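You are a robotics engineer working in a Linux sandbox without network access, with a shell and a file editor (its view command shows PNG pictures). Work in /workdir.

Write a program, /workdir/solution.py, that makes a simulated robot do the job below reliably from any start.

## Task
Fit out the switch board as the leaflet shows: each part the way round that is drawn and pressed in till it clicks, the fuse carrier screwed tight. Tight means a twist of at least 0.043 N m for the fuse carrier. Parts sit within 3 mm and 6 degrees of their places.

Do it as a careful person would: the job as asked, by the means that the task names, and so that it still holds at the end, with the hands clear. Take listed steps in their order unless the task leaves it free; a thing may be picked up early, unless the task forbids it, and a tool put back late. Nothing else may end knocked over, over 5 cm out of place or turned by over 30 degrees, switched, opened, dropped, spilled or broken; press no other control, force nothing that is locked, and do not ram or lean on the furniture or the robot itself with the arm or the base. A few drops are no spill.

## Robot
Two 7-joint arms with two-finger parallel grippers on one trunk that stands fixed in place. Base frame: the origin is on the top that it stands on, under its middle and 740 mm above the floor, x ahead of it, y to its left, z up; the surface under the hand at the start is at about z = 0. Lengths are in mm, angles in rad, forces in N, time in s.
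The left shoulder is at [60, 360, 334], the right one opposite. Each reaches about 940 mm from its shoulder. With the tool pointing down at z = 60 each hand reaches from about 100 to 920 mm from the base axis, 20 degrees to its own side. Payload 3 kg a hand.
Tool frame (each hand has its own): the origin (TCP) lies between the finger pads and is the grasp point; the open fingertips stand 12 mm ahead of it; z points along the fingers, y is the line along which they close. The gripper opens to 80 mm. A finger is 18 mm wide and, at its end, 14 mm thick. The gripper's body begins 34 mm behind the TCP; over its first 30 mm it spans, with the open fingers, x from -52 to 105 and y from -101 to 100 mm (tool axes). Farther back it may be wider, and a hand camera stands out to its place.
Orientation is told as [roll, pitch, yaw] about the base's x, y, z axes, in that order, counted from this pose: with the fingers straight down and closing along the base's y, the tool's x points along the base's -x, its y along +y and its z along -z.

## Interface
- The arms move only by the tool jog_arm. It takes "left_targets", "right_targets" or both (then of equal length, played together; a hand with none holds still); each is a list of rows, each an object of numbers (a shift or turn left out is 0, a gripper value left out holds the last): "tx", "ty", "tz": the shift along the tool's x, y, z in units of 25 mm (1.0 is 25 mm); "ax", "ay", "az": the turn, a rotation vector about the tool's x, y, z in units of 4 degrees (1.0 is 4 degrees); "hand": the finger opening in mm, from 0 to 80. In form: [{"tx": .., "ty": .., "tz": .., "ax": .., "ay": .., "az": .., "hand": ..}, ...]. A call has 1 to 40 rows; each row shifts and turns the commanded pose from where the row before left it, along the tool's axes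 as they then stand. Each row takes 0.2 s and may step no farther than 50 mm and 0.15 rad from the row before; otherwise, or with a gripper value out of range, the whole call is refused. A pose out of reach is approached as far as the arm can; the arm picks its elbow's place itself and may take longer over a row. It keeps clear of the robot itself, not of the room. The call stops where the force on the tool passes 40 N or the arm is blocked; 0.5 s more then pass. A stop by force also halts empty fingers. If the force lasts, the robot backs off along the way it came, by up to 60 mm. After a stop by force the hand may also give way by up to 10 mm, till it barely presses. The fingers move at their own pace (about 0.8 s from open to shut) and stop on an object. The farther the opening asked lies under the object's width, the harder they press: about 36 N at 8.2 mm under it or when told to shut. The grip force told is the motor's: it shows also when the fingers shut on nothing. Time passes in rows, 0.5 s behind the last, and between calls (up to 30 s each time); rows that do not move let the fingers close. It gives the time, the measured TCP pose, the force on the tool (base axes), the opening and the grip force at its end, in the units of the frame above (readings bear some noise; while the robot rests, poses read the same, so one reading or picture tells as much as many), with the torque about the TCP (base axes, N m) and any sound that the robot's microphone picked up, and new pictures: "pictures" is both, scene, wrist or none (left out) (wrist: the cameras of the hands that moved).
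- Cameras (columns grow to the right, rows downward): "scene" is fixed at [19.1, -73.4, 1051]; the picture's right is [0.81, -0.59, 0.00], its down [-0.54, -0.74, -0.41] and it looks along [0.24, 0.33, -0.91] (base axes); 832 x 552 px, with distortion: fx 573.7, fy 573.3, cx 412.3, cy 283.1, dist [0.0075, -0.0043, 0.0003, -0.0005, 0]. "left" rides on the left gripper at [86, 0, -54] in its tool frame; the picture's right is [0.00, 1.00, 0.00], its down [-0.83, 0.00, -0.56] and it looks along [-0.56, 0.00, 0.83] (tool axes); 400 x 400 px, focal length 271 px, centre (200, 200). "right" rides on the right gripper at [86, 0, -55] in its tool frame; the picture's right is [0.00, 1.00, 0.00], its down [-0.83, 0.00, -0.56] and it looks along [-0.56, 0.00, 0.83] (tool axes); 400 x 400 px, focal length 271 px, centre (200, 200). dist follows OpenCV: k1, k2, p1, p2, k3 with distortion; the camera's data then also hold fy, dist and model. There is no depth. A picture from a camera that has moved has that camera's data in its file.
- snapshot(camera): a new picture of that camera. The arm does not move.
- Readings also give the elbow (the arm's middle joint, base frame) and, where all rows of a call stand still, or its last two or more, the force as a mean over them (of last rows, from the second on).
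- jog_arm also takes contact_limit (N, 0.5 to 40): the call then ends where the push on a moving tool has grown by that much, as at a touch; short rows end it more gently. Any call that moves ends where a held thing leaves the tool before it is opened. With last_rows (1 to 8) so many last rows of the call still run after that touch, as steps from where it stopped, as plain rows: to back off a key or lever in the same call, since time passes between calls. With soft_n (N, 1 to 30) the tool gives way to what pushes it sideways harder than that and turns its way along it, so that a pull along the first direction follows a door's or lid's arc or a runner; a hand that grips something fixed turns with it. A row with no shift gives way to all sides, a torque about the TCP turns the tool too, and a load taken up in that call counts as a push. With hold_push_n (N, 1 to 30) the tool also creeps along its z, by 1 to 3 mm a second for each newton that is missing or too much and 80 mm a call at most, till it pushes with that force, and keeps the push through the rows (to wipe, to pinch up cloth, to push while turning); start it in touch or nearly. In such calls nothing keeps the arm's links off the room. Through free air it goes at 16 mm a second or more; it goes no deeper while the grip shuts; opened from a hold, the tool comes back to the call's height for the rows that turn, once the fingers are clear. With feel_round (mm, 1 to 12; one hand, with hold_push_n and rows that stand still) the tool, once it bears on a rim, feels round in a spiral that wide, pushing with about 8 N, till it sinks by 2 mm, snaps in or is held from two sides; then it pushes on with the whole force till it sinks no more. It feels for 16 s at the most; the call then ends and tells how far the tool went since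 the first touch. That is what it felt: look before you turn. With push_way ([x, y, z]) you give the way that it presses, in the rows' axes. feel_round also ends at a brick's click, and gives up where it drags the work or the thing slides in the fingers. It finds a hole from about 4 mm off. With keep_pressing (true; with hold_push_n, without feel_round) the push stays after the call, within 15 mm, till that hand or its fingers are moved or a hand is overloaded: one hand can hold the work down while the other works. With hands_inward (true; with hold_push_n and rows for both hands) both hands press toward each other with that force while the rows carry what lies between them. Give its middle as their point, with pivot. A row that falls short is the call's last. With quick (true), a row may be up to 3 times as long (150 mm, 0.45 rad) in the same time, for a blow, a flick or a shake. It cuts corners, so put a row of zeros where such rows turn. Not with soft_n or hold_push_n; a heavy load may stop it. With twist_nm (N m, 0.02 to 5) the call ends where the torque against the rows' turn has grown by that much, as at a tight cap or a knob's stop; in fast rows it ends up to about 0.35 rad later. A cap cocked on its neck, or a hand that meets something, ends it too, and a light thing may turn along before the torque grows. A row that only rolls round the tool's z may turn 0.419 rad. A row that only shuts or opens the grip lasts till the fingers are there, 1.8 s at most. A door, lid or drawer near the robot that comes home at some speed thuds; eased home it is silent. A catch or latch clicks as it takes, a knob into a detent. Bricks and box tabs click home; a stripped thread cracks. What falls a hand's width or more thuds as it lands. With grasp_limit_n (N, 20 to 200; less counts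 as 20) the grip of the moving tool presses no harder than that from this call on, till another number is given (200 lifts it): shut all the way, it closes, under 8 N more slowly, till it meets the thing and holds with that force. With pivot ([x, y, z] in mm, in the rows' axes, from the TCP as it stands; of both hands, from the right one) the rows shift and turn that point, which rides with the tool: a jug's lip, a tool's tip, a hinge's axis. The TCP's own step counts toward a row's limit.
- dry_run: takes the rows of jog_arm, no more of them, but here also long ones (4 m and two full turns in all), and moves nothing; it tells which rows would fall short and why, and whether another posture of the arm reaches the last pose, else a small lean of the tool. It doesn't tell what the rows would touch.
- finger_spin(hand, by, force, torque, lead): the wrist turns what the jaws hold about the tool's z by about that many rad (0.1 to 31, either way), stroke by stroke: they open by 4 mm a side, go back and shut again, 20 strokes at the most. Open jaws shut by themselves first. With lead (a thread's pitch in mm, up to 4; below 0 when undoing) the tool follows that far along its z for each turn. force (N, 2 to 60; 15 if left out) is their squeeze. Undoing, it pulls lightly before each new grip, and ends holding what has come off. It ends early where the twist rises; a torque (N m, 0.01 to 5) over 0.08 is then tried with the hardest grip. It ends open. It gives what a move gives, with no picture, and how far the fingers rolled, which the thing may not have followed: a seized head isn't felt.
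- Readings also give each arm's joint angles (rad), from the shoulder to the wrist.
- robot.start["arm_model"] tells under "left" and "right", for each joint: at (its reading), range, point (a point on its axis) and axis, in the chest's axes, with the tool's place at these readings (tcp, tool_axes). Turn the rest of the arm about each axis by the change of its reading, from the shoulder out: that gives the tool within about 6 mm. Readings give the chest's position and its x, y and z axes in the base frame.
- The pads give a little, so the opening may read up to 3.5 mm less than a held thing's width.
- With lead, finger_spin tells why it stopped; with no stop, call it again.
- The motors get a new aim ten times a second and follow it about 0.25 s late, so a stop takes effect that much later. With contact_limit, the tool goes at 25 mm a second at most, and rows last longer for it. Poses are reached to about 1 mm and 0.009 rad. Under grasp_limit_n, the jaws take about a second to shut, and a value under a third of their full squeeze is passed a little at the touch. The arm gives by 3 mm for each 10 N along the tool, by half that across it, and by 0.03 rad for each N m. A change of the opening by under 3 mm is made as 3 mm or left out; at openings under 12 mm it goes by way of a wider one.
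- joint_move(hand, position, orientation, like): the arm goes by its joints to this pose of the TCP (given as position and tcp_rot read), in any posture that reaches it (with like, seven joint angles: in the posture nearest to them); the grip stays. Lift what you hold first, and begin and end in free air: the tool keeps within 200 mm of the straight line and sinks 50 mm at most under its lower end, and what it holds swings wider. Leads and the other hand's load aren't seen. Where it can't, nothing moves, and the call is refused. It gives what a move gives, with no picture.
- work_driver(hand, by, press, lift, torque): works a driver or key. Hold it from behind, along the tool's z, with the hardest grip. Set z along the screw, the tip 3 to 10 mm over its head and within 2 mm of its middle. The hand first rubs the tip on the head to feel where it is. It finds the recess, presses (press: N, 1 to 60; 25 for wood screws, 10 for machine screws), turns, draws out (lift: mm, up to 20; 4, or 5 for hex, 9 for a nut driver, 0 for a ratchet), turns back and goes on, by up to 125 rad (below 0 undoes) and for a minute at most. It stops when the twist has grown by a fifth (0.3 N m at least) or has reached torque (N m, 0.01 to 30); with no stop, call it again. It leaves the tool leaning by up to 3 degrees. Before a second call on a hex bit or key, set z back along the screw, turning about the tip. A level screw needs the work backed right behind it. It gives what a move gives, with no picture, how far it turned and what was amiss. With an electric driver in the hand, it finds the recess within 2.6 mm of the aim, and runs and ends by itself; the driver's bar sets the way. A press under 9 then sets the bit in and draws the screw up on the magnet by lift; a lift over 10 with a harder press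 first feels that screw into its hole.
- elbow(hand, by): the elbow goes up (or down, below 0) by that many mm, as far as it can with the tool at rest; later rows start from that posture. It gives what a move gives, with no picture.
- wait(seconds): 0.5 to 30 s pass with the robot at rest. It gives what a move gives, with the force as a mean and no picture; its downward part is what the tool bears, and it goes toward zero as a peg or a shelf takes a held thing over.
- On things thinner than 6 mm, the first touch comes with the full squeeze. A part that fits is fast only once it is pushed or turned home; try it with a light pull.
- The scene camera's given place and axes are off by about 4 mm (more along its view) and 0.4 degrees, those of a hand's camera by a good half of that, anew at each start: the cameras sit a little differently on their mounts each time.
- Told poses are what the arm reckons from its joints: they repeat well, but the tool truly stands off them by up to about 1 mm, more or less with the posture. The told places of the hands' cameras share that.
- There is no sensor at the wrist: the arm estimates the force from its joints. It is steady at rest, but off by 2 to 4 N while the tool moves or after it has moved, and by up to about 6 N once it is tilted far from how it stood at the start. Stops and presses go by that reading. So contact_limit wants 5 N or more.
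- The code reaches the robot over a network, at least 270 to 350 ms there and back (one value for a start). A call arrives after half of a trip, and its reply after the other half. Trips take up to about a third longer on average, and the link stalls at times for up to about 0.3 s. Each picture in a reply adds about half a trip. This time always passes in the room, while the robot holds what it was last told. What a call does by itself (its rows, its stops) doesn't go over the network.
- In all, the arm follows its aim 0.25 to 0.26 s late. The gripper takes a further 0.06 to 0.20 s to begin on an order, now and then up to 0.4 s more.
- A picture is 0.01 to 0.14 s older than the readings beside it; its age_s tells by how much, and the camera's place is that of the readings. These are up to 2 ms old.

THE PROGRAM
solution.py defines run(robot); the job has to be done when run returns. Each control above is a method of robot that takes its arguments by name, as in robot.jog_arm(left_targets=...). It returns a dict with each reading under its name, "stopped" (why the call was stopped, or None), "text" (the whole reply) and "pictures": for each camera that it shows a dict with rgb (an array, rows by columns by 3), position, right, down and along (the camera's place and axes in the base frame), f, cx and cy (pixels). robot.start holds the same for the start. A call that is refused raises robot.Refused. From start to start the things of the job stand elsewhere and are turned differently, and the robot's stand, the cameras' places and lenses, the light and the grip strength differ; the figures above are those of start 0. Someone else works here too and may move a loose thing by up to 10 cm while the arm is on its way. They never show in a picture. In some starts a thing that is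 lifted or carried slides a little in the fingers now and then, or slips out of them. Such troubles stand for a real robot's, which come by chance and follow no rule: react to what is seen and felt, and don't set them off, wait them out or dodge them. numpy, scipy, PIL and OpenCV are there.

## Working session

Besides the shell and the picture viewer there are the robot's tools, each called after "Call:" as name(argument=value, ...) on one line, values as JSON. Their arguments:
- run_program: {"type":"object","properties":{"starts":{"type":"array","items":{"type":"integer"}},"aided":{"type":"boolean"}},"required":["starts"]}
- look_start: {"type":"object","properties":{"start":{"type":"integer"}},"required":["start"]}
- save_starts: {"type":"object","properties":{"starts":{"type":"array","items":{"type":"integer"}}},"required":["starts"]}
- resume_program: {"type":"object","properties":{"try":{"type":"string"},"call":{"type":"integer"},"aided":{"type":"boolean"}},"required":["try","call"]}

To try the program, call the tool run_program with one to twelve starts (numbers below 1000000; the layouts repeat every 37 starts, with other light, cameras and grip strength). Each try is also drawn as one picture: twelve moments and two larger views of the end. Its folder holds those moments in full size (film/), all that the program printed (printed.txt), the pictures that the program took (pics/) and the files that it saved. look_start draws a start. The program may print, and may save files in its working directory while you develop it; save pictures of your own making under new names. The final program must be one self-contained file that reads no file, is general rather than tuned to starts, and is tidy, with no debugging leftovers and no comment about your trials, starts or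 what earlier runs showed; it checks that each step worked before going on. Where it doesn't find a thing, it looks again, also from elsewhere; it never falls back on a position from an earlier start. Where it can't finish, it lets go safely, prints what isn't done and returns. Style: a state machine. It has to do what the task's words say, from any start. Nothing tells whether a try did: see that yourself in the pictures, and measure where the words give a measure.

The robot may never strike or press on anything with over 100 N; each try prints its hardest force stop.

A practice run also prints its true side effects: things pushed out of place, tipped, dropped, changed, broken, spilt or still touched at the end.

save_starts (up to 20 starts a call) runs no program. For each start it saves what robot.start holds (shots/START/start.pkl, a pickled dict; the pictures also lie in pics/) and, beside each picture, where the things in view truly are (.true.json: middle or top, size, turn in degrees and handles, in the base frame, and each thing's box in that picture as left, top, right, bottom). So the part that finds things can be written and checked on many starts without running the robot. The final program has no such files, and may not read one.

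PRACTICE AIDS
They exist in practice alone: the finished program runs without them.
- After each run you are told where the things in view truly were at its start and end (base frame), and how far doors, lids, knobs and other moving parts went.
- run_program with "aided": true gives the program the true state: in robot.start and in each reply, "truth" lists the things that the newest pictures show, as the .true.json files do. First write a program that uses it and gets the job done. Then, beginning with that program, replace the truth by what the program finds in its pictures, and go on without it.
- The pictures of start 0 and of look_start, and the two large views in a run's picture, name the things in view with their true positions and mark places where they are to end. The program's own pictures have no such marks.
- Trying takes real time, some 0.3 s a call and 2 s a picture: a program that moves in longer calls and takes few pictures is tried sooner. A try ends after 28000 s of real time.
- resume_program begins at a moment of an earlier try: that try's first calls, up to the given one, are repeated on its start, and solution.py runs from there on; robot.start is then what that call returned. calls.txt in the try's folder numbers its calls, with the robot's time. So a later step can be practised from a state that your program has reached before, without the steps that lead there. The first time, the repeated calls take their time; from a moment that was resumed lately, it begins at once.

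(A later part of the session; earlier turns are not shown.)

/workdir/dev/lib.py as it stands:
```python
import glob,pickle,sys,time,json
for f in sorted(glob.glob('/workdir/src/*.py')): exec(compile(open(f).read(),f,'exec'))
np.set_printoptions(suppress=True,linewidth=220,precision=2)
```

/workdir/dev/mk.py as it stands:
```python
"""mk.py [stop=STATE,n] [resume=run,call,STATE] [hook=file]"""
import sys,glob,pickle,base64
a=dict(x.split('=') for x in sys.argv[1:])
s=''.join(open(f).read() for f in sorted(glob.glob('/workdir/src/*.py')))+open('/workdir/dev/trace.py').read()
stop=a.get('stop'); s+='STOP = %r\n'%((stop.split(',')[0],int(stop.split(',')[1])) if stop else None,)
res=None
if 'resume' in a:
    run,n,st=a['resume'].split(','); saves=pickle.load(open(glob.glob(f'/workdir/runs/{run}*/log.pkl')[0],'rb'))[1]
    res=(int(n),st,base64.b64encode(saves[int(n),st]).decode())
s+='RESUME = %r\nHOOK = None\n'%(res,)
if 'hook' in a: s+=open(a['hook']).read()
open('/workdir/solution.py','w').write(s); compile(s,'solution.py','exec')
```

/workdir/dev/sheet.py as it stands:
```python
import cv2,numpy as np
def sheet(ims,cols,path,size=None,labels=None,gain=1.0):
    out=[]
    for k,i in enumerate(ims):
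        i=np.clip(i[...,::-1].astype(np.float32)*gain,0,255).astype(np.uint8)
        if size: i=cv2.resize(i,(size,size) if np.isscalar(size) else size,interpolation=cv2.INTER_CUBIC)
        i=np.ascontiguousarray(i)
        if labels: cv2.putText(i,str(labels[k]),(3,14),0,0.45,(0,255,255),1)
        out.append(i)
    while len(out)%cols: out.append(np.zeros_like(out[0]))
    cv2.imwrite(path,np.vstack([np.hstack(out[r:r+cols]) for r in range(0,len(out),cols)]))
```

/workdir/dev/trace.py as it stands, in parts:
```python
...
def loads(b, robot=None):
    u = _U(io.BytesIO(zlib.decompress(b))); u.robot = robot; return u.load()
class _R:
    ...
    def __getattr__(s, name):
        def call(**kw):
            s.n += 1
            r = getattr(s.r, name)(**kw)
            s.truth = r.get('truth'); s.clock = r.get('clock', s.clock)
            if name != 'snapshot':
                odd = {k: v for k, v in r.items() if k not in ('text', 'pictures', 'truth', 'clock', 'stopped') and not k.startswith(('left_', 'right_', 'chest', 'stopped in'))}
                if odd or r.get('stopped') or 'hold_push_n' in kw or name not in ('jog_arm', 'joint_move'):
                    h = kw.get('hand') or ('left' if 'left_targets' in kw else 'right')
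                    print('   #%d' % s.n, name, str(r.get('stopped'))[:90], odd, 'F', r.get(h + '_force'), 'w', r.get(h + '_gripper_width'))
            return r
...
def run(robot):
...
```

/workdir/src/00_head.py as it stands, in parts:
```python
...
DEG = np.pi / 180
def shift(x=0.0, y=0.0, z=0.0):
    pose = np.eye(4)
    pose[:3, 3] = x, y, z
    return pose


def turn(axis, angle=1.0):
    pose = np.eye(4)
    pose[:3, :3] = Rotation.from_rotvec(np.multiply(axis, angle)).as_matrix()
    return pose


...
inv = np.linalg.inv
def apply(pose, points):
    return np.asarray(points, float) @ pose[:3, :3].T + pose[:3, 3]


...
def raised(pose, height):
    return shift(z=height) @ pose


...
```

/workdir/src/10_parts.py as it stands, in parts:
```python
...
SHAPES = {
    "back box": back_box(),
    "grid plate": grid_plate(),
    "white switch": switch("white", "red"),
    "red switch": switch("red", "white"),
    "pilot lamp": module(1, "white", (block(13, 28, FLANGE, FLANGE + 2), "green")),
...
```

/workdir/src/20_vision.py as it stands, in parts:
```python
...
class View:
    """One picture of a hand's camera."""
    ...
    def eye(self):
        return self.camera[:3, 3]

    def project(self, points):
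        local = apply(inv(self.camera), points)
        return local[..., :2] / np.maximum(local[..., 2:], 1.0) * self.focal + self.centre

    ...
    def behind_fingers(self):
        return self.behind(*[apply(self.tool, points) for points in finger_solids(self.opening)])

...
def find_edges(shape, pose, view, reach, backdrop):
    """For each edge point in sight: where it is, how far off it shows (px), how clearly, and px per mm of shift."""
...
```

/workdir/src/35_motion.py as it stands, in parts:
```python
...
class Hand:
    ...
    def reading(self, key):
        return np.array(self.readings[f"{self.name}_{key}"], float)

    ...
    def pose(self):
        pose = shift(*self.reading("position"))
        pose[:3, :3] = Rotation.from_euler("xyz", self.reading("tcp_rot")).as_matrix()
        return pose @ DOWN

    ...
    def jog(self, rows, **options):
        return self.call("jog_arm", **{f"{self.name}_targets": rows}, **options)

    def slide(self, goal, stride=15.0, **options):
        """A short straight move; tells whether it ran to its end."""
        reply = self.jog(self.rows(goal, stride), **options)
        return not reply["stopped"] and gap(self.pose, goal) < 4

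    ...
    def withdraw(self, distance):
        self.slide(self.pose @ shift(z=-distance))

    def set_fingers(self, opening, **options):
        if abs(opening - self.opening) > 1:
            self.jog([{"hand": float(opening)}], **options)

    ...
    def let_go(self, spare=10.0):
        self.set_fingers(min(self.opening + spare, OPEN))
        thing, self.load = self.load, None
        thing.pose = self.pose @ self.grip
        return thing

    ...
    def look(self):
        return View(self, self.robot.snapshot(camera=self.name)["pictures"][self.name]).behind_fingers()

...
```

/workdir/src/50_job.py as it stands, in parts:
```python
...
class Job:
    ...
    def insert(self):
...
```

```bash
cd /workdir && grep -v "joints allow a turn about the tool's z of\": \[[^]]*\]} F" runs/011_start0/printed.txt | cut -c1-420
```

```text
#0 0s RISE grid plate
#2 3s SURVEY grid plate
   things back box 311,211; grid plate 419,453; fan regulator? 458,170; fuse stand 262,485; socket? 377,5; fuse holder 303,-101; red switch 107,-39; white switch 204,27; white switch 458,-55; pilot lamp? 93,230; charging port 483,294; white switch 552,-15; white switch 184,-91; knob 87,511; fuse carrier? 233,427 clutter 10
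   way 1.8 grid plate [419. 454.   8.] left INSERT cpu 0.2
#26 50s FETCH grid plate
   #29 follow grid plate True [0.83] [-0.17 -0.3  -0.32] 0.1 [('grid plate', [-0.0, -0.3, 0.5], -75.0, 0)]
   #31 follow grid plate True [0.77] [ 0.26  0.08 -0.05] 0.1 [('grid plate', [-0.3, -0.4, 0.5], -75.0, 0)]
#34 73s INSERT grid plate
INSERT: the left arm refused a move: it found no way there; nothing moved
#36 76s RECOVER grid plate
#36 76s INSERT grid plate
INSERT: the left arm has no free way
#36 76s RECOVER grid plate
#36 76s INSERT grid plate
   #38 grip [0.9] [ 0.15  0.06 -0.04] [ 0.   -0.06  0.03]
   #38 follow back box True [0.78] [ 0.47 -0.32 -0.52] 0.0 [('wooden back box', [-0.0, -0.2, 0.5], -82.0, 0)]
   #40 grip [0.91] [-0.16  0.15 -0.25] [-0.08 -0.07 -0.03]
   #40 follow back box False [0.32] [0. 0. 0.] 0.0 [('wooden back box', [-0.0, -0.2, 0.5], -82.0, 0)]
INSERT: the board has moved
#40 83s RECOVER grid plate
#41 85s LOOK_AROUND grid plate
   #47 follow fuse stand True [ 0.99 -0.83] [ 0.42  1.56 -0.04] 0.1 [('fuse stand', [0.4, -2.3, 0.0], -90.0, 0)]
   #47 follow fuse holder True [ 0.99 -0.4 ] [-1.49 -1.52 -0.03] 0.6 [('fuse holder', [1.6, 1.8, 0.7], -95.0, 86)]
   #47 follow pilot lamp True [ 0.52 -0.46] [ 0.51  0.92 -0.05] 3.0 [('pilot lamp', [-0.3, -0.2, 0.1], -98.0, 86)]
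   #47 follow fuse carrier False [ 0.69 -0.14] [0. 0. 0.] 0.0 [('fuse carrier', [-0.1, -0.2, 0.0], -14.0, 90)]
   things back box 312,211; fan regulator? 458,170; fuse stand 262,487; socket? 377,5; fuse holder 302,-102; red switch 107,-39; white switch 204,27; white switch 458,-55; pilot lamp? 94,231; charging port 483,294; white switch 552,-15; white switch 184,-91; knob 87,511 clutter 10
#47 93s INSERT grid plate
   #49 grip [0.89] [-0.05 -0.31 -0.22] [0.06 0.09 0.11]
   #49 follow back box True [0.77] [-0.14 -0.15  0.02] 0.0 [('wooden back box', [0.1, -0.1, 0.4], -82.0, 0)]
   #51 grip [0.94] [0.06 0.03 0.27] [ 0.03  0.02 -0.11]
   #51 follow back box False [0.26] [0. 0. 0.] 0.0 [('wooden back box', [0.1, -0.1, 0.4], -82.0, 0)]
INSERT: the board has moved
#51 101s RECOVER grid plate
#52 103s LOOK_AROUND grid plate
   #58 follow fuse stand True [ 0.99 -0.82] [-0.28 -0.63 -0.05] 0.3 [('fuse stand', [0.6, -1.7, 0.1], -90.0, 0)]
   #58 follow white switch True [ 0.72 -0.5 ] [-0.32 -0.44 -0.03] 1.1 [('white switch', [1.4, -0.6, 0.1], 102.0, 86)]
   #58 follow charging port True [ 0.91 -0.54] [ 0.14  0.76 -0.05] 0.2 [('charging port', [-1.2, -1.0, 0.3], 47.0, 86)]
   #58 follow knob True [ 0.96 -0.39] [-0.03  3.65  0.01] 1.2 [('regulator knob', [1.0, -4.8, 0.1], -100.0, 0)]
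   things fan regulator? 458,170; fuse stand 262,486; socket? 377,5; fuse holder 302,-102; red switch 107,-39; white switch 203,26; white switch 458,-55; pilot lamp? 94,231; charging port 483,294; white switch 552,-15; white switch 184,-91; knob 87,514; back box 312,211 clutter 10
#58 113s INSERT grid plate
   #60 grip [0.89] [-0.31 -0.17  0.16] [-0.06 -0.    0.05]
   #60 follow back box True [0.84] [-0.41 -0.68 -0.57] 0.0 [('wooden back box', [-0.1, -0.1, 0.3], -82.0, 0)]
   #62 grip [0.95] [ 0.44 -0.18  0.34] [ 0.01  0.02 -0.04]
   #62 follow back box False [0.34] [0. 0. 0.] 0.0 [('wooden back box', [-0.1, -0.1, 0.3], -82.0, 0)]
INSERT: the board has moved
#62 122s RECOVER grid plate
#63 124s LOOK_AROUND grid plate
   #69 follow fuse stand True [ 0.99 -0.84] [-0.36  0.41 -0.09] 0.1 [('fuse stand', [1.0, -2.1, 0.2], -90.0, 0)]
   #69 follow fuse holder True [ 0.97 -0.41] [ 0.46 -0.08 -0.03] 0.8 [('fuse holder', [1.3, 1.8, 0.8], -95.0, 86)]
   #69 follow pilot lamp True [ 0.55 -0.44] [ 0.64 -0.29 -0.07] 0.1 [('pilot lamp', [-0.9, 0.0, 0.1], -98.0, 86)]
   things fan regulator? 458,170; fuse stand 261,487; socket? 377,5; fuse holder 302,-102; red switch 107,-39; white switch 203,26; white switch 458,-55; pilot lamp? 94,230; charging port 483,294; white switch 552,-15; white switch 184,-91; knob 87,514; back box 312,211 clutter 10
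#69 132s INSERT grid plate
   #71 grip [0.9] [-0.22  0.45 -0.77] [-0.    0.06  0.12]
   #71 follow back box True [0.8] [ 0.1  -0.07 -0.12] 0.0 [('wooden back box', [-0.2, -0.0, 0.4], -82.0, 0)]
   #73 grip [0.87] [ 0.37 -0.13  0.38] [ 0.01 -0.04 -0.01]
   #73 follow back box True [0.48] [ 0.06 -1.74 -0.26] 0.1 [('wooden back box', [-0.3, 1.7, 0.7], -82.0, 0)]
   #75 grip [0.88] [-0.52  0.14  0.09] [ 0.03  0.01 -0.11]
   #75 follow back box True [0.5] [-0.25  1.7   0.  ] 0.1 [('wooden back box', [-0.0, 0.0, 0.7], -82.0, 0)]
   #77 jog_arm stopped in row 5 (left hand): it sank and bears again, or is held from two sides; the comm {"left joints allow a turn about the tool's z of": [2.269, -3.84], 'the left tool went since the first touch': [-4.0, 1.1, -0.9], 'heard': 'snap'} F [-1.5, 1.8, -2.6] w 32.9
short by [-1.55  3.53 -0.03 -0.    0.    0.01] snap
#80 158s PRESS grid plate
#80 158s VERIFY grid plate
#80 158s INSPECT white switch
INSPECT: the right arm has no free way
#84 167s RECOVER white switch
#85 171s SURVEY white switch
   #108 follow fan regulator True [ 0.79 -0.78] [-0.81  0.11  1.16] 0.0 [('fan regulator', [0.1, -0.5, -0.3], -100.0, 0)]
   #108 follow fuse stand True [ 0.8  -0.64] [ 0.76 -1.28  0.51] 0.5 []
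   #108 follow socket True [ 0.72 -0.76] [-0.75 -0.18  0.67] 0.7 [('socket module', [0.6, -0.4, -0.2], -74.0, 0)]
   #108 follow fuse holder True [ 0.76 -0.61] [-0.16  1.5   0.58] 0.6 [('fuse holder', [1.3, 0.3, 0.2], -95.0, 86)]
   #108 follow red switch True [ 0.72 -0.54] [-0.07 -0.7  -0.16] 0.9 [('red switch', [0.6, 0.6, 0.1], -10.0, 86)]
   #108 follow white switch True [ 0.61 -0.64] [ 0.77 -0.22  0.21] 0.8 [('white switch', [0.5, -0.4, -0.2], 102.0, 86)]
   #108 follow white switch True [ 0.49 -0.56] [-0.17  0.77  0.13] 0.2 [('white switch', [-0.0, -0.6, -0.0], 30.0, 86)]
   #108 follow pilot lamp True [ 0.65 -0.45] [-1.18 -0.23 -0.4 ] 0.2 [('pilot lamp', [0.3, 0.3, 0.5], -98.0, 86)]
   #108 follow charging port True [ 0.65 -0.48] [-1.07 -0.46  0.8 ] 1.1 [('charging port', [-0.0, -0.6, -0.4], 47.0, 86)]
   #108 follow white switch True [ 0.54 -0.52] [-0.05  0.79  0.19] 0.3 [('white switch', [-0.2, -1.7, -0.1], 38.0, 86)]
   #108 follow white switch True [ 0.53 -0.56] [-0.16 -0.7   0.07] 0.2 [('white switch', [0.8, 0.4, -0.2], 137.0, 86)]
   #108 follow knob True [ 0.93 -0.59] [ 0.4  -3.47 -0.03] 1.4 []
   things fan regulator? 457,170; fuse stand 262,485; socket? 376,5; fuse holder 302,-101; red switch 107,-40; white switch 204,26; white switch 458,-54; pilot lamp? 93,230; charging port 482,294; white switch 552,-14; white switch 184,-92; knob 87,511; grid plate 309,212; fuse carrier? 233,427 clutter 17
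#108 211s INSPECT white switch
INSPECT: the right arm has no free way
#112 226s RECOVER white switch
#113 230s SURVEY white switch
   #136 follow fan regulator True [ 0.85 -0.8 ] [-0.09  0.12  0.24] 0.0 [('fan regulator', [0.1, -0.6, -0.6], -100.0, 0)]
   #136 follow fuse stand True [ 0.84 -0.63] [0.26 0.06 0.04] 0.4 []
   #136 follow socket True [ 0.76 -0.8 ] [0.23 0.32 0.42] 0.5 [('socket module', [0.4, -0.7, -0.6], -74.0, 0)]
   #136 follow fuse holder True [ 0.86 -0.54] [0.4  0.28 0.42] 0.1 [('fuse holder', [0.9, 0.1, -0.2], -95.0, 86)]
   #136 follow red switch True [ 0.7  -0.56] [ 0.56 -0.06 -0.22] 0.4 [('red switch', [0.1, 0.7, 0.4], -10.0, 86)]
   #136 follow white switch True [ 0.51 -0.62] [0.41 0.64 0.32] 0.4 [('white switch', [0.1, -1.1, -0.5], 102.0, 86)]
   #136 follow white switch True [ 0.54 -0.58] [-0.6   0.16  0.24] 0.2 [('white switch', [0.6, -0.8, -0.3], 30.0, 86)]
   #136 follow pilot lamp True [ 0.75 -0.5 ] [-1.89  4.33  0.  ] 0.2 [('pilot lamp', [2.2, -4.1, 0.5], -98.0, 86)]
   #136 follow charging port True [ 0.71 -0.52] [-0.07 -0.65  0.08] 1.0 [('charging port', [-0.1, 0.1, -0.5], 47.0, 86)]
   #136 follow white switch True [ 0.56 -0.48] [-0.92  0.03  0.19] 0.3 [('white switch', [0.7, -1.7, -0.3], 38.0, 86)]
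   #136 follow white switch True [ 0.61 -0.55] [0.75 0.88 0.19] 1.2 [('white switch', [0.2, -0.3, -0.4], 137.0, 86)]
   #136 follow knob True [ 0.92 -0.39] [-2.6   3.64  0.01] 0.7 []
   #136 follow fuse carrier True [ 0.63 -0.48] [1.01 0.44 0.48] 0.1 [('fuse carrier', [-1.4, -0.7, -0.5], -14.0, 90)]
   things fan regulator? 457,170; fuse stand 263,485; socket? 376,5; fuse holder 303,-101; red switch 107,-40; white switch 204,27; white switch 457,-54; pilot lamp? 91,235; charging port 482,293; white switch 551,-14; white switch 184,-91; knob 84,515; grid plate 309,212; fuse carrier? 234,427 clutter 12
#136 275s INSPECT white switch
   things fan regulator? 457,170; fuse stand 263,485; socket? 376,5; fuse holder 303,-101; red switch 107,-40; white switch 204,27; white switch 457,-54; white switch 94,230; charging port 482,293; white switch 551,-14; white switch 184,-91; knob 84,515; grid plate 309,212; fuse carrier? 234,427 clutter 12
   way 0.4 white switch [457. -54.  11.] left HAND_OVER cpu 0.2
#142 297s FETCH white switch
   #148 follow white switch True [ 0.57 -0.84] [ 0.62 -0.98 -0.21] 0.9 [('white switch', [0.0, 0.1, -0.0], 30.0, 86)]
   #150 follow white switch True [ 0.59 -0.73] [-0.34  0.09 -0.52] 1.0 [('white switch', [0.3, 0.1, 0.5], 30.0, 86)]
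#153 318s HAND_OVER white switch
   #155 grip [0.58] [-1.    0.04  0.55] [ 0.15  0.56 -0.11]
   fits [ 0.58  0.66  0.64 -0.5 ]
#164 338s INSERT white switch
   #168 grip [0.62] [-2.34  0.17  2.56] [ 0.11 -0.16 -0.03]
   #168 follow grid plate True [0.82] [-0.27 -0.69 -0.71] 0.2 [('wooden back box', [-0.0, -0.1, -4.1], -81.0, 0), ('grid plate', [-0.0, -0.1, 20.9], -81.0, 0)]
   #170 grip [0.63] [ 0.38  0.08 -0.21] [ 0.14  0.35 -0.16]
   #170 follow grid plate True [0.83] [-0.17 -0.   -0.16] 0.1 [('wooden back box', [0.2, -0.1, -4.0], -81.0, 0), ('grid plate', [0.2, -0.1, 21.0], -81.0, 0)]
   #172 grip [0.65] [-0.1   0.24  0.21] [ 0.09  0.18 -0.13]
   #172 follow grid plate True [0.85] [ 0.15 -0.    0.16] 0.0 [('wooden back box', [0.0, -0.1, -4.1], -81.0, 0), ('grid plate', [0.0, -0.1, 20.9], -81.0, 0)]
   #174 jog_arm stopped in row 5 (right hand): it sank and bears again, or is held from two sides; the com {"right joints allow a turn about the tool's z of": [5.934, -0.349], 'the right tool went since the first touch': [0.5, -0.3, -13.6], 'heard': 'snap'} F [-2.5, -0.5, 2.7] w 45.1
short by [ 0.22 -0.59  1.34 -0.01  0.    0.  ] snap
#177 364s PRESS white switch
#177 364s VERIFY white switch
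   way 0.5 white switch [551. -14.  11.] left HAND_OVER cpu 0.2
#177 364s FETCH white switch
END #177 364s fitted 2 cpu 34
```

View /workdir/runs/011_start0/film.png

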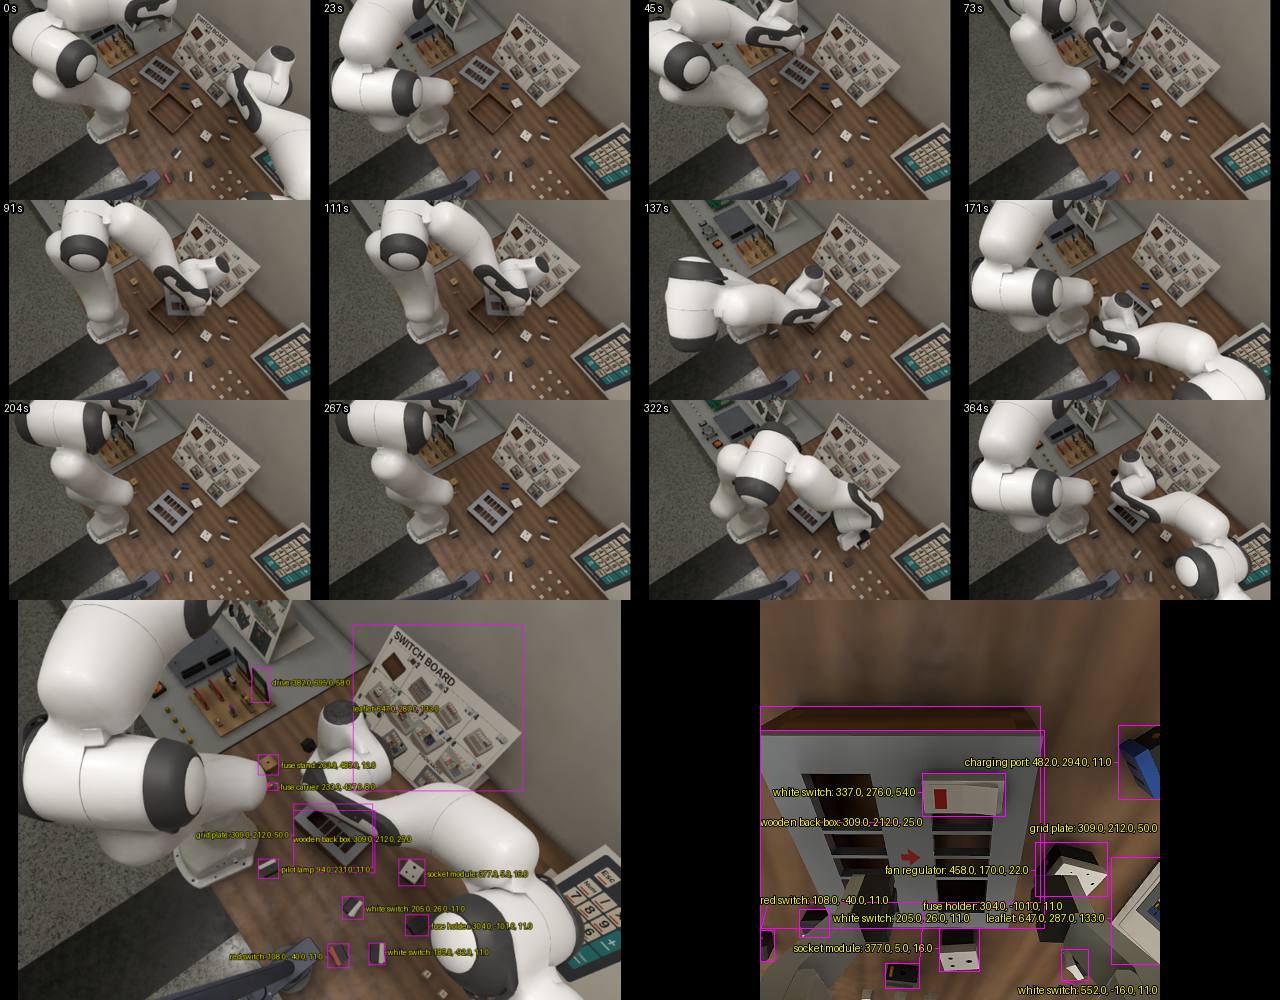

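```bash
cd /workdir && cat > dev/data.py <<'EOF'
import pickle,sys; sys.path.insert(0,'dev')
from sheet import *
exec(open('dev/lib.py').read())
exec(open('dev/trace.py').read().split('def true_near')[0])
NM={'socket module':'socket','regulator knob':'knob','wooden back box':'back box'}
def true_pose(t):
    n=NM.get(t['name'],t['name']); sh=SHAPES[n]
    return n,shift(*t['centre'])@turn(Z,t['yaw']*DEG)@turn(Y,-t['tilt']*DEG)@shift(*-sh.middle)
def truths(r): return [true_pose(t) for t in r['truth'] if NM.get(t['name'],t['name']) in SHAPES]
np.set_printoptions(precision=2,suppress=True,linewidth=220)
class H:
    def __init__(s,name): s.name=name; s.mount=np.eye(4); s.bench=np.array([4.4,.25,-.28])
class Run:
    """Views and saved job states of a traced run."""
    def __init__(s,name):
        s.dir=glob.glob(f'runs/{name}*')[0]; looks,s.saves=pickle.load(open(s.dir+'/log.pkl','rb')); s.looks={r['n']:r for r in looks}
        last=s.job(max(s.saves)[0]); s.hands={h.name:h for h in last.hands}
    def job(s,n,state=None): return loads(s.saves[max(k for k in s.saves if k[0]<=n and state in (None,k[1]))])
    def view(s,n):
        r=s.looks[n]; h=H(r['hand']); h.pose,h.opening=r['pose'],r['opening']; h.mount,h.bench=s.hands[h.name].mount,s.hands[h.name].bench
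        f=glob.glob(f"{s.dir}/pics/{n:03d}_{h.name}.png")[0]; pic=json.load(open(f[:-3]+'json')); pic['rgb']=cv2.imread(f)[...,::-1]
        v=View(h,pic).behind_fingers(); v.raw=pic['rgb']; v.rec=r; return v
def overlay(sh,T,v,size=320,reach=2,backdrop='table',pad=10):
    P,d,w,_=find_edges(sh,T,v,reach,backdrop); px=v.project(P); a=np.clip(v.project(apply(T,sh.corners)),0,400)
    m=(a.min(0)+a.max(0))/2; s=size/(np.ptp(a,axis=0).max()+pad); A=np.array([[s,0,size/2-m[0]*s],[0,s,size/2-m[1]*s]])
    im=cv2.warpAffine(np.uint8(255*(np.clip(v.image,0,255)/255)**.7),A,(size,size),flags=cv2.INTER_CUBIC)
    for q,dd,ww in zip(px@A[:,:2].T+A[:,2],d,w): cv2.circle(im,tuple(int(round(a)) for a in q),1,(0,255,255) if abs(dd)<.8 and ww>.1 else (255,0,255),-1)
    return im
EOF
cat > tmp/a.py <<'EOF'
exec(open('dev/data.py').read())
r=Run('011'); print(sorted(r.looks))
print({t['name']:t['size'] for k in r.looks.values() for t in k['truth']})
ns=[38,40,73,148,150,155,158,160,168,172]
ims=[np.uint8(255*(r.view(n).raw/255)**.7) for n in ns]
j=r.job(177); h=j.hands[0]; v=r.view(172); ims.append(overlay(SHAPES['white switch'],v.tool@h.grip,v,400,backdrop=None))
v=r.view(155); ims.append(overlay(SHAPES['white switch'],v.tool@j.hands[1].grip,v,400,backdrop=None))
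sheet(ims,4,'tmp/a.png',labels=ns+[0,0])
for n in (160,168,172): 
    k=r.looks[n]; t=[t for t in k['truth'] if t['name']=='white switch' and t['centre'][2]>30][0]; print(n,t, apply(inv(k['pose']),t['centre']), apply(k['grip'],SHAPES['white switch'].middle) if k['grip'] is not None else '')
print(apply(h.grip,SHAPES['white switch'].middle))
EOF
python3 tmp/a.py
```

```text
[5, 7, 9, 11, 14, 16, 18, 20, 22, 24, 26, 29, 31, 38, 40, 43, 45, 47, 49, 51, 54, 56, 58, 60, 62, 65, 67, 69, 71, 73, 75, 84, 87, 89, 91, 93, 96, 98, 100, 102, 104, 106, 108, 112, 115, 117, 119, 121, 124, 126, 128, 130, 132, 134, 136, 140, 142, 148, 150, 155, 158, 160, 168, 170, 172]
{'wooden back box': [184.0, 160.0, 50.0], 'grid plate': [184.0, 160.0, 16.0], 'white switch': [23.0, 46.0, 36.0], 'fan regulator': [46.0, 46.0, 43.0], 'socket module': [46.0, 46.0, 32.0], 'red switch': [23.0, 46.0, 36.0], 'pilot lamp': [23.0, 46.0, 34.0], 'fuse holder': [23.0, 46.0, 32.0], 'charging port': [23.0, 46.0, 32.0], 'fuse carrier': [16.0, 16.0, 35.0], 'key cap': [18.0, 18.0, 14.0], 'leaflet': [420.0, 193.0, 265.0], 'fuse stand': [40.0, 40.0, 24.0], 'key chart': [420.0, 193.0, 265.0], 'drive': [7.0, 70.0, 100.0], 'power module': [12.0, 52.0, 43.0], 'regulator knob': [28.0, 28.0, 16.0], 'wireless adaptor': [17.0, 9.0, 40.0]}Traceback (most recent call last):
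  File "/workdir/tmp/a.py", line 5, in <module>
    ims=[np.uint8(255*(r.view(n).raw/255)**.7) for n in ns]
                       ~~~~~~^^^
  File "<string>", line 21, in view
IndexError: list index out of range
```

View /workdir/tmp/a.png

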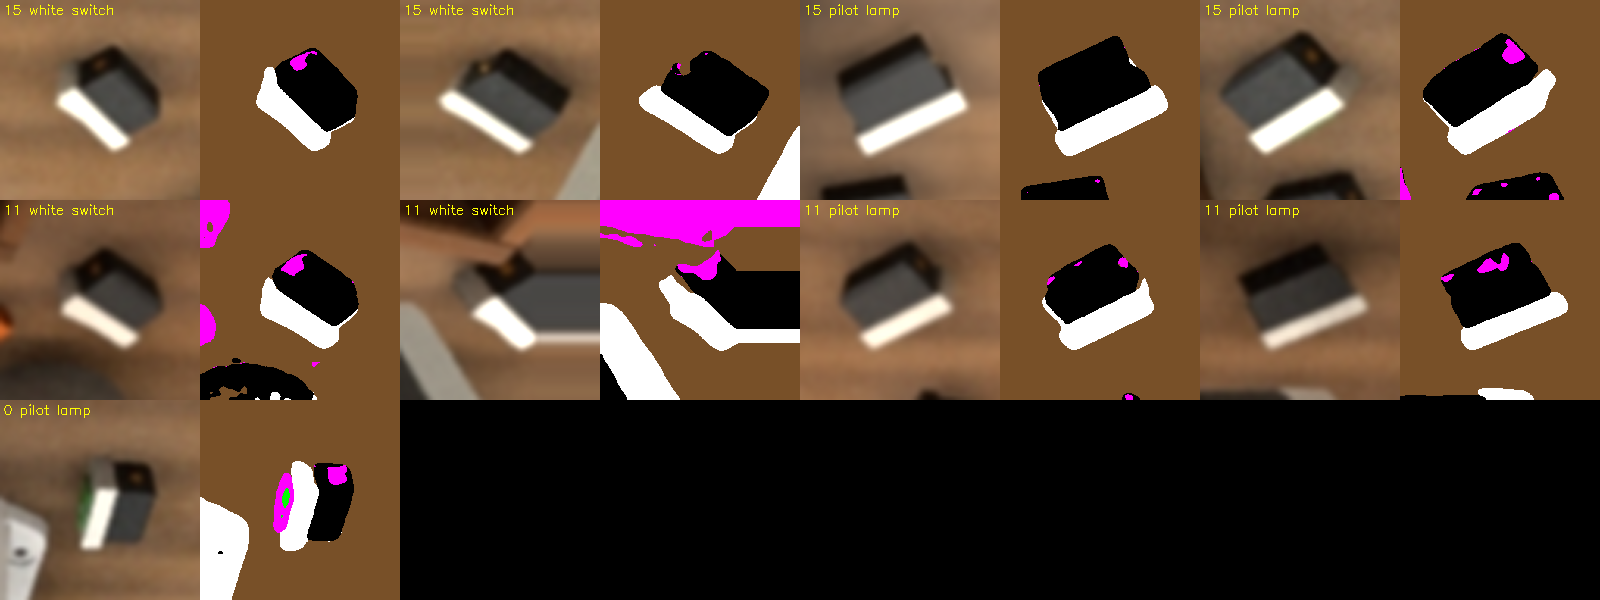

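```bash
cd /workdir && ls runs/011_start0/pics | tr '\n' ' '; ls -la runs/011_start0
```

```text
000_left.json 000_left.png 000_right.json 000_right.png 000_scene.json 000_scene.png 006_right.json 006_right.png 008_right.json 008_right.png 011_right.json 011_right.png 013_right.json 013_right.png 017_left.json 017_left.png 020_left.json 020_left.png 022_left.json 022_left.png 025_left.json 025_left.png 028_left.json 028_left.png 030_left.json 030_left.png 032_left.json 032_left.png 037_left.json 037_left.png 039_left.json 039_left.png 049_left.json 049_left.png 051_left.json 051_left.png 055_left.json 055_left.png 058_left.json 058_left.png 060_left.json 060_left.png 063_left.json 063_left.png 065_left.json 065_left.png 069_left.json 069_left.png 072_left.json 072_left.png 074_left.json 074_left.png 077_left.json 077_left.png 079_left.json 079_left.png 083_left.json 083_left.png 085_left.json 085_left.png 087_left.json 087_left.png 090_left.json 090_left.png 092_left.json 092_left.png 094_left.json 094_left.png 105_right.json 105_right.png 109_right.json 109_right.png 111_right.json 111_right.png 114_right.json 114_right.png 116_right.json 116_right.png 120_left.json 120_left.png 122_left.json 122_left.png 124_left.json 124_left.png 127_left.json 127_left.png 129_left.json 129_left.png 131_left.json 131_left.png 133_left.json 133_left.png 138_right.json 138_right.png 142_right.json 142_right.png 144_right.json 144_right.png 146_right.json 146_right.png 149_right.json 149_right.png 152_left.json 152_left.png 154_left.json 154_left.png 156_left.json 156_left.png 159_left.json 159_left.png 161_left.json 161_left.png 163_left.json 163_left.png 165_left.json 165_left.png 170_right.json 170_right.png 172_right.json 172_right.png 179_left.json 179_left.png 181_left.json 181_left.png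 187_left.json 187_left.png 190_right.json 190_right.png 192_right.json 192_right.png 201_right.json 201_right.png 203_right.json 203_right.png 205_right.json 205_right.png total 2444
drwxr-xr-x  4 agent agent    4096 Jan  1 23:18 .
drwxr-xr-x 16 agent agent    4096 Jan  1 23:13 ..
-rw-r--r--  1 agent agent    3636 Jan  1  1970 calls.txt
drwxr-xr-x  2 agent agent    4096 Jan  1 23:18 film
-rw-r--r--  1 agent agent 1535200 Jan  1  1970 film.png
-rw-r--r--  1 agent agent  835802 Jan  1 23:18 log.pkl
drwxr-xr-x  2 agent agent    4096 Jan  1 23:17 pics
-rw-r--r--  1 agent agent   15200 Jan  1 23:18 printed.txt
-rw-r--r--  1 agent agent   89606 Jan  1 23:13 solution.py
```

```bash
cd /workdir && python3 - <<'EOF'
s=open('dev/data.py').read()
s=s.replace('''f=glob.glob(f"{s.dir}/pics/{n:03d}_{h.name}.png")[0];''','''f=sorted(glob.glob(f"{s.dir}/pics/*t.png"),key=lambda f:int(f.split('/')[-1].split('_')[0]))[-len(s.looks):][sorted(s.looks).index(n)];''')
open('dev/data.py','w').write(s)
s=open('dev/trace.py').read()
s=s.replace("if k not in ('text',","if 'joints allow' not in k and k not in ('text',")
open('dev/trace.py','w').write(s)
EOF
python3 tmp/a.py | tail -4
```

```text
160 {'name': 'white switch', 'centre': [379.0, -77.0, 134.0], 'size': [23.0, 46.0, 36.0], 'yaw': 90.0, 'tilt': 41, 'foot_top_z': [113.0, 155.0]} [ 1.01  0.94 40.47] 
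168 {'name': 'white switch', 'centre': [338.0, 274.0, 121.0], 'size': [23.0, 46.0, 36.0], 'yaw': -81.0, 'tilt': 1, 'foot_top_z': [103.0, 139.0]} [ 0.56  0.34 16.7 ] [ 2.84 -0.58 15.25]
172 {'name': 'white switch', 'centre': [336.0, 276.0, 79.0], 'size': [23.0, 46.0, 36.0], 'yaw': -81.0, 'tilt': 1, 'foot_top_z': [61.0, 98.0]} [ 1.11  0.11 17.29] [ 0.91 -0.35 17.6 ]
[ 0.83 -0.12 17.81]
```

View /workdir/tmp/a.png

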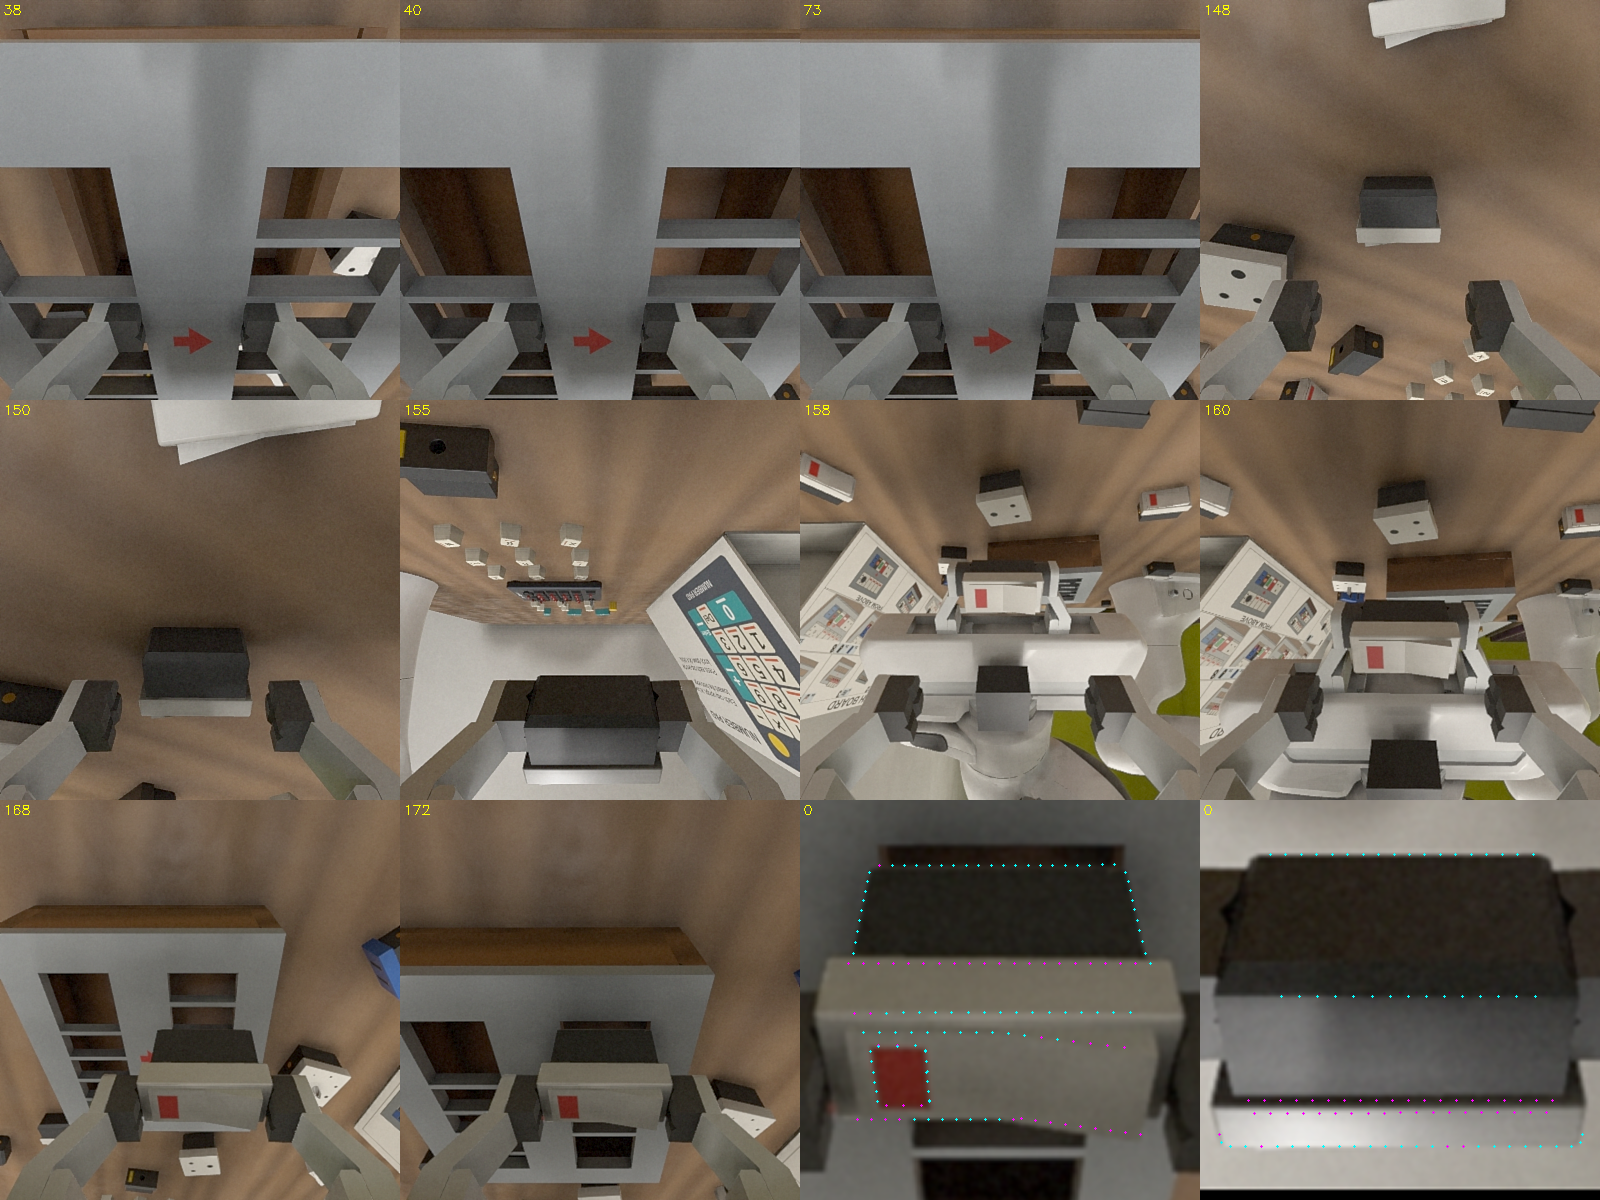

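```bash
cd /workdir && cat > tmp/h.py <<'EOF'
def HOOK(job, R):
    h = job.holder; h.partner.readings.update(R.start)
    print(h.pose[:3, 3])
    for k in range(32):
        r = h.jog([{'tz': 1 / 25}, {}, {}])
        print(k, h.pose[:3, 3], r['right_mean force'] if 'right_mean force' in r else r['right_force'], r.get('heard'))
        if r['stopped'] or h.reading('force')[2] > 33: break
    h.look(); print([t for t in R.truth if t['name'] == 'white switch' and t['centre'][2] > 30])
    for k in range(3):
        r = h.jog([{'tz': -4 / 25}, {}, {}]); print(k, h.pose[:3, 3], r['right_force'], r.get('heard'))
    h.look(); print([t for t in R.truth if t['name'] in ('white switch', 'grid plate') and t['centre'][2] > 30])
EOF
python3 dev/mk.py resume=011,164,INSERT hook=tmp/h.py
```

```text
(no output)
```

Call:
resume_program(try="011_start0", call=173, aided=true)

```text
start 0: the program ran to its end; ended at 390 s after 21 calls; force stops 2, the hardest at 41 N; side effects: sb plate is still touched; sb switch1 is still touched; picture: runs/012_start0/film.png
truly, at the start (base frame, mm): wooden back box middle [312.0, 211.0, 25.0], turned -82.0 degrees; grid plate middle [419.0, 453.0, 8.0], turned -75.0 degrees; white switch middle [458.0, -55.0, 11.0], turned 30.0 degrees; white switch middle [205.0, 26.0, 11.0], turned 102.0 degrees; white switch middle [185.0, -92.0, 11.0], turned 137.0 degrees; white switch middle [552.0, -16.0, 11.0], turned 38.0 degrees; fan regulator middle [458.0, 170.0, 22.0], turned -100.0 degrees; socket module middle [377.0, 5.0, 16.0], turned -74.0 degrees; red switch middle [108.0, -40.0, 11.0], turned -10.0 degrees; pilot lamp middle [94.0, 231.0, 11.0], turned -98.0 degrees; fuse holder middle [304.0, -101.0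, 11.0], turned -95.0 degrees; charging port middle [482.0, 294.0, 11.0], turned 47.0 degrees; fuse carrier middle [233.0, 427.0, 8.0], turned -14.0 degrees; drive middle [382.0, 695.0, 58.0], turned -180.0 degrees; leaflet middle [647.0, 287.0, 133.0], turned -88.0 degrees; fuse stand middle [263.0, 485.0, 12.0], turned -90.0 degrees
truly, at the end (base frame, mm): wooden back box middle [309.0, 215.0, 32.0], turned -82.0 degrees; grid plate middle [309.0, 214.0, 57.0], turned -81.0 degrees; white switch middle [337.0, 277.0, 66.0], turned -81.0 degrees; white switch middle [205.0, 26.0, 11.0], turned 102.0 degrees; white switch middle [185.0, -92.0, 11.0], turned 137.0 degrees; fan regulator middle [458.0, 170.0, 22.0], turned -100.0 degrees; socket module middle [377.0, 5.0, 16.0], turned -74.0 degrees; red switch middle [108.0, -40.0, 11.0], turned -10.0 degrees; pilot lamp middle [94.0, 231.0, 11.0], turned -98.0 degrees; fuse holder middle [304.0, -101.0, 11.0], turned -95.0 degrees; charging port middle [482.0, 294.0, 11.0], turned 47.0 degrees; fuse carrier middle [233.0, 427.0, 8.0], turned -14.0 degrees; fuse stand middle [263.0, 485.0, 12.0], turned -90.0 degrees; leaflet middle [647.0, 287.0, 133.0], turned -88.0 degrees; drive middle [382.0, 695.0, 58.0], turned -180.0 degrees; power module middle [329.0, 695.0, 30.0], turned -180.0 degrees
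#170 jog_arm None {'stops so far': '1, the hardest at 40 N'} F [-2.7, -6.1, 13.6] w 45.1
5 [336.8 276.1  70.8] [-2.49, -6.08, 13.58] None
   #171 jog_arm None {'stops so far': '1, the hardest at 40 N'} F [-2.8, -7.1, 15.6] w 45.1
6 [336.8 276.1  70.8] [-2.83, -7.15, 15.67] None
   #172 jog_arm None {'stops so far': '1, the hardest at 40 N'} F [-3.2, -8.3, 17.7] w 45.1
7 [336.8 276.1  70.8] [-3.21, -8.25, 17.73] None
   #173 jog_arm None {'stops so far': '1, the hardest at 40 N'} F [-3.5, -9.3, 19.6] w 45.1
8 [336.8 276.2  70.8] [-3.63, -9.37, 19.79] None
   #174 jog_arm None {'stops so far': '1, the hardest at 40 N'} F [-3.8, -10.4, 21.8] w 45.1
9 [336.8 276.2  70.8] [-4.0, -10.46, 21.85] None
   #175 jog_arm None {'stops so far': '1, the hardest at 40 N'} F [-4.6, -11.7, 24.2] w 45.1
10 [336.8 276.2  70.8] [-4.44, -11.54, 24.0] None
   #176 jog_arm None {'stops so far': '1, the hardest at 40 N'} F [-4.7, -12.7, 26.3] w 45.1
11 [336.8 276.2  70.8] [-4.78, -12.66, 26.1] None
   #177 jog_arm None {'stops so far': '1, the hardest at 40 N'} F [-5.3, -13.9, 28.2] w 45.1
12 [336.8 276.2  70.8] [-5.17, -13.71, 28.16] None
   #178 jog_arm None {'stops so far': '1, the hardest at 40 N'} F [-5.4, -14.7, 30.2] w 45.1
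13 [336.8 276.3  70.8] [-5.57, -14.81, 30.29] None
   #179 jog_arm None {'stops so far': '1, the hardest at 40 N'} F [-6.1, -15.6, 32.4] w 45.1
14 [336.8 276.3  70.7] [-6.02, -15.84, 32.34] None
   #180 jog_arm stopped in row 2 (right hand): the force on the tool passed its limit at 41 N (the reading {'stops so far': '2, the hardest at 41 N'} F [-2.6, -3.3, 2.4] w 45.1
15 [336.4 276.1  70.8] [-2.6, -3.3, 2.4] None
[{'name': 'white switch', 'centre': [336.0, 276.0, 54.0], 'size': [23.0, 46.0, 36.0], 'yaw': -81.0, 'tilt': 0, 'foot_top_z': [36.0, 72.0]}]
   #182 jog_arm None {'stops so far': '2, the hardest at 41 N'} F [-2.1, -0.1, 0.1] w 45.1
0 [336.8 276.5  74.4] [-2.1, -0.1, 0.1] None
   #183 jog_arm None {'stops so far': '2, the hardest at 41 N'} F [-2.3, 1.3, -0.5] w 45.1
1 [336.6 276.7  78.2] [-2.3, 1.3, -0.5] None
   #184 jog_arm None {'stops so far': '2, the hardest at 41 N'} F [-1.4, 2.2, -0.8] w 45.1
2 [336.5 277.   82.2] [-1.4, 2.2, -0.8] None
[{'name': 'grid plate', 'centre': [309.0, 214.0, 57.0], 'size': [184.0, 160.0, 16.0], 'yaw': -81.0, 'tilt': 3, 'foot_top_z': [44.0, 71.0]}, {'name': 'white switch', 'centre': [337.0, 277.0, 65.0], 'size': [23.0, 46.0, 36.0], 'yaw': -81.0, 'tilt': 2, 'foot_top_z': [47.0, 84.0]}]
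END #185 389s fitted 1 cpu 1
```

```bash
cd /workdir && head -16 runs/012_start0/printed.txt | cut -c1-300; tail -12 runs/011_start0/calls.txt; head -4 runs/012_start0/calls.txt; sed -n 170,177p runs/012_start0/calls.txt
```

```text
[336.8 276.1  70.8]
   #165 jog_arm None {'stops so far': '1, the hardest at 40 N'} F [-0.6, -0.8, 3.0] w 45.1
0 [336.8 276.1  70.8] [-0.69, -0.74, 3.08] None
   #166 jog_arm None {'stops so far': '1, the hardest at 40 N'} F [-1.0, -1.7, 5.4] w 45.1
1 [336.8 276.1  70.8] [-1.01, -1.68, 5.19] None
   #167 jog_arm None {'stops so far': '1, the hardest at 40 N'} F [-1.5, -2.8, 7.2] w 45.1
2 [336.8 276.1  70.8] [-1.39, -2.74, 7.29] None
   #168 jog_arm None {'stops so far': '1, the hardest at 40 N'} F [-1.6, -3.8, 9.3] w 45.1
3 [336.8 276.1  70.8] [-1.77, -3.87, 9.36] None
   #169 jog_arm None {'stops so far': '1, the hardest at 40 N'} F [-2.3, -5.0, 11.4] w 45.1
4 [336.8 276.1  70.8] [-2.14, -4.95, 11.45] None
   #170 jog_arm None {'stops so far': '1, the hardest at 40 N'} F [-2.7, -6.1, 13.6] w 45.1
5 [336.8 276.1  70.8] [-2.49, -6.08, 13.58] None
   #171 jog_arm None {'stops so far': '1, the hardest at 40 N'} F [-2.8, -7.1, 15.6] w 45.1
6 [336.8 276.1  70.8] [-2.83, -7.15, 15.67] None
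   #172 jog_arm None {'stops so far': '1, the hardest at 40 N'} F [-3.2, -8.3, 17.7] w 45.1
165 344.0 s joint_move
166 348.2 s joint_move
167 348.5 s snapshot
168 350.8 s jog_arm
169 351.3 s snapshot
170 353.1 s jog_arm
171 353.5 s snapshot
172 354.7 s jog_arm
173 359.2 s jog_arm
174 360.2 s jog_arm
175 362.0 s jog_arm
176 363.8 s jog_arm
1 1.3 s jog_arm
2 2.7 s jog_arm
3 4.4 s joint_move
4 7.2 s joint_move
170 355.4 s jog_arm
171 355.7 s snapshot
172 356.9 s jog_arm
173 360.9 s jog_arm
174 362.3 s jog_arm
175 363.7 s jog_arm
176 365.1 s jog_arm
177 366.6 s jog_arm
```

```bash
cd /workdir && python3 - <<'EOF'
s=open('dev/trace.py').read()
s=s.replace('''            s.n += 1
            r = getattr(s.r, name)(**kw)
''','''            r = getattr(s.r, name)(**kw)
            s.n += 1
''')
s=s.replace("if 'joints allow' not in k and k not in ('text',","if 'joints allow' not in k and k not in ('text', 'stops so far',")
open('dev/trace.py','w').write(s)
EOF
cat > tmp/h.py <<'EOF'
def HOOK(job, R):
    h = job.holder; h.partner.readings.update(R.start)
    print(h.pose[:3, 3])
    for k in range(44):
        r = h.jog([{'tz': 1 / 25}, {}, {}])
        print(k, h.pose[:3, 3], r['right_mean force'] if 'right_mean force' in r else r['right_force'], r.get('heard'))
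        if r['stopped'] or h.reading('force')[2] > 24: break
    h.look(); print([t for t in R.truth if t['name'] == 'white switch' and t['centre'][2] > 30])
    h.withdraw(0); h.let_go(8); h.withdraw(40); h.look(); h.set_fingers(80)
    h.slide(raised(h.pose, 25) @ turn(Y, -25 * DEG)); h.look()
    h.slide(raised(h.pose, -10) @ turn(Y, -15 * DEG)); h.look()
EOF
python3 dev/mk.py resume=011,164,INSERT hook=tmp/h.py
```

```text
(no output)
```

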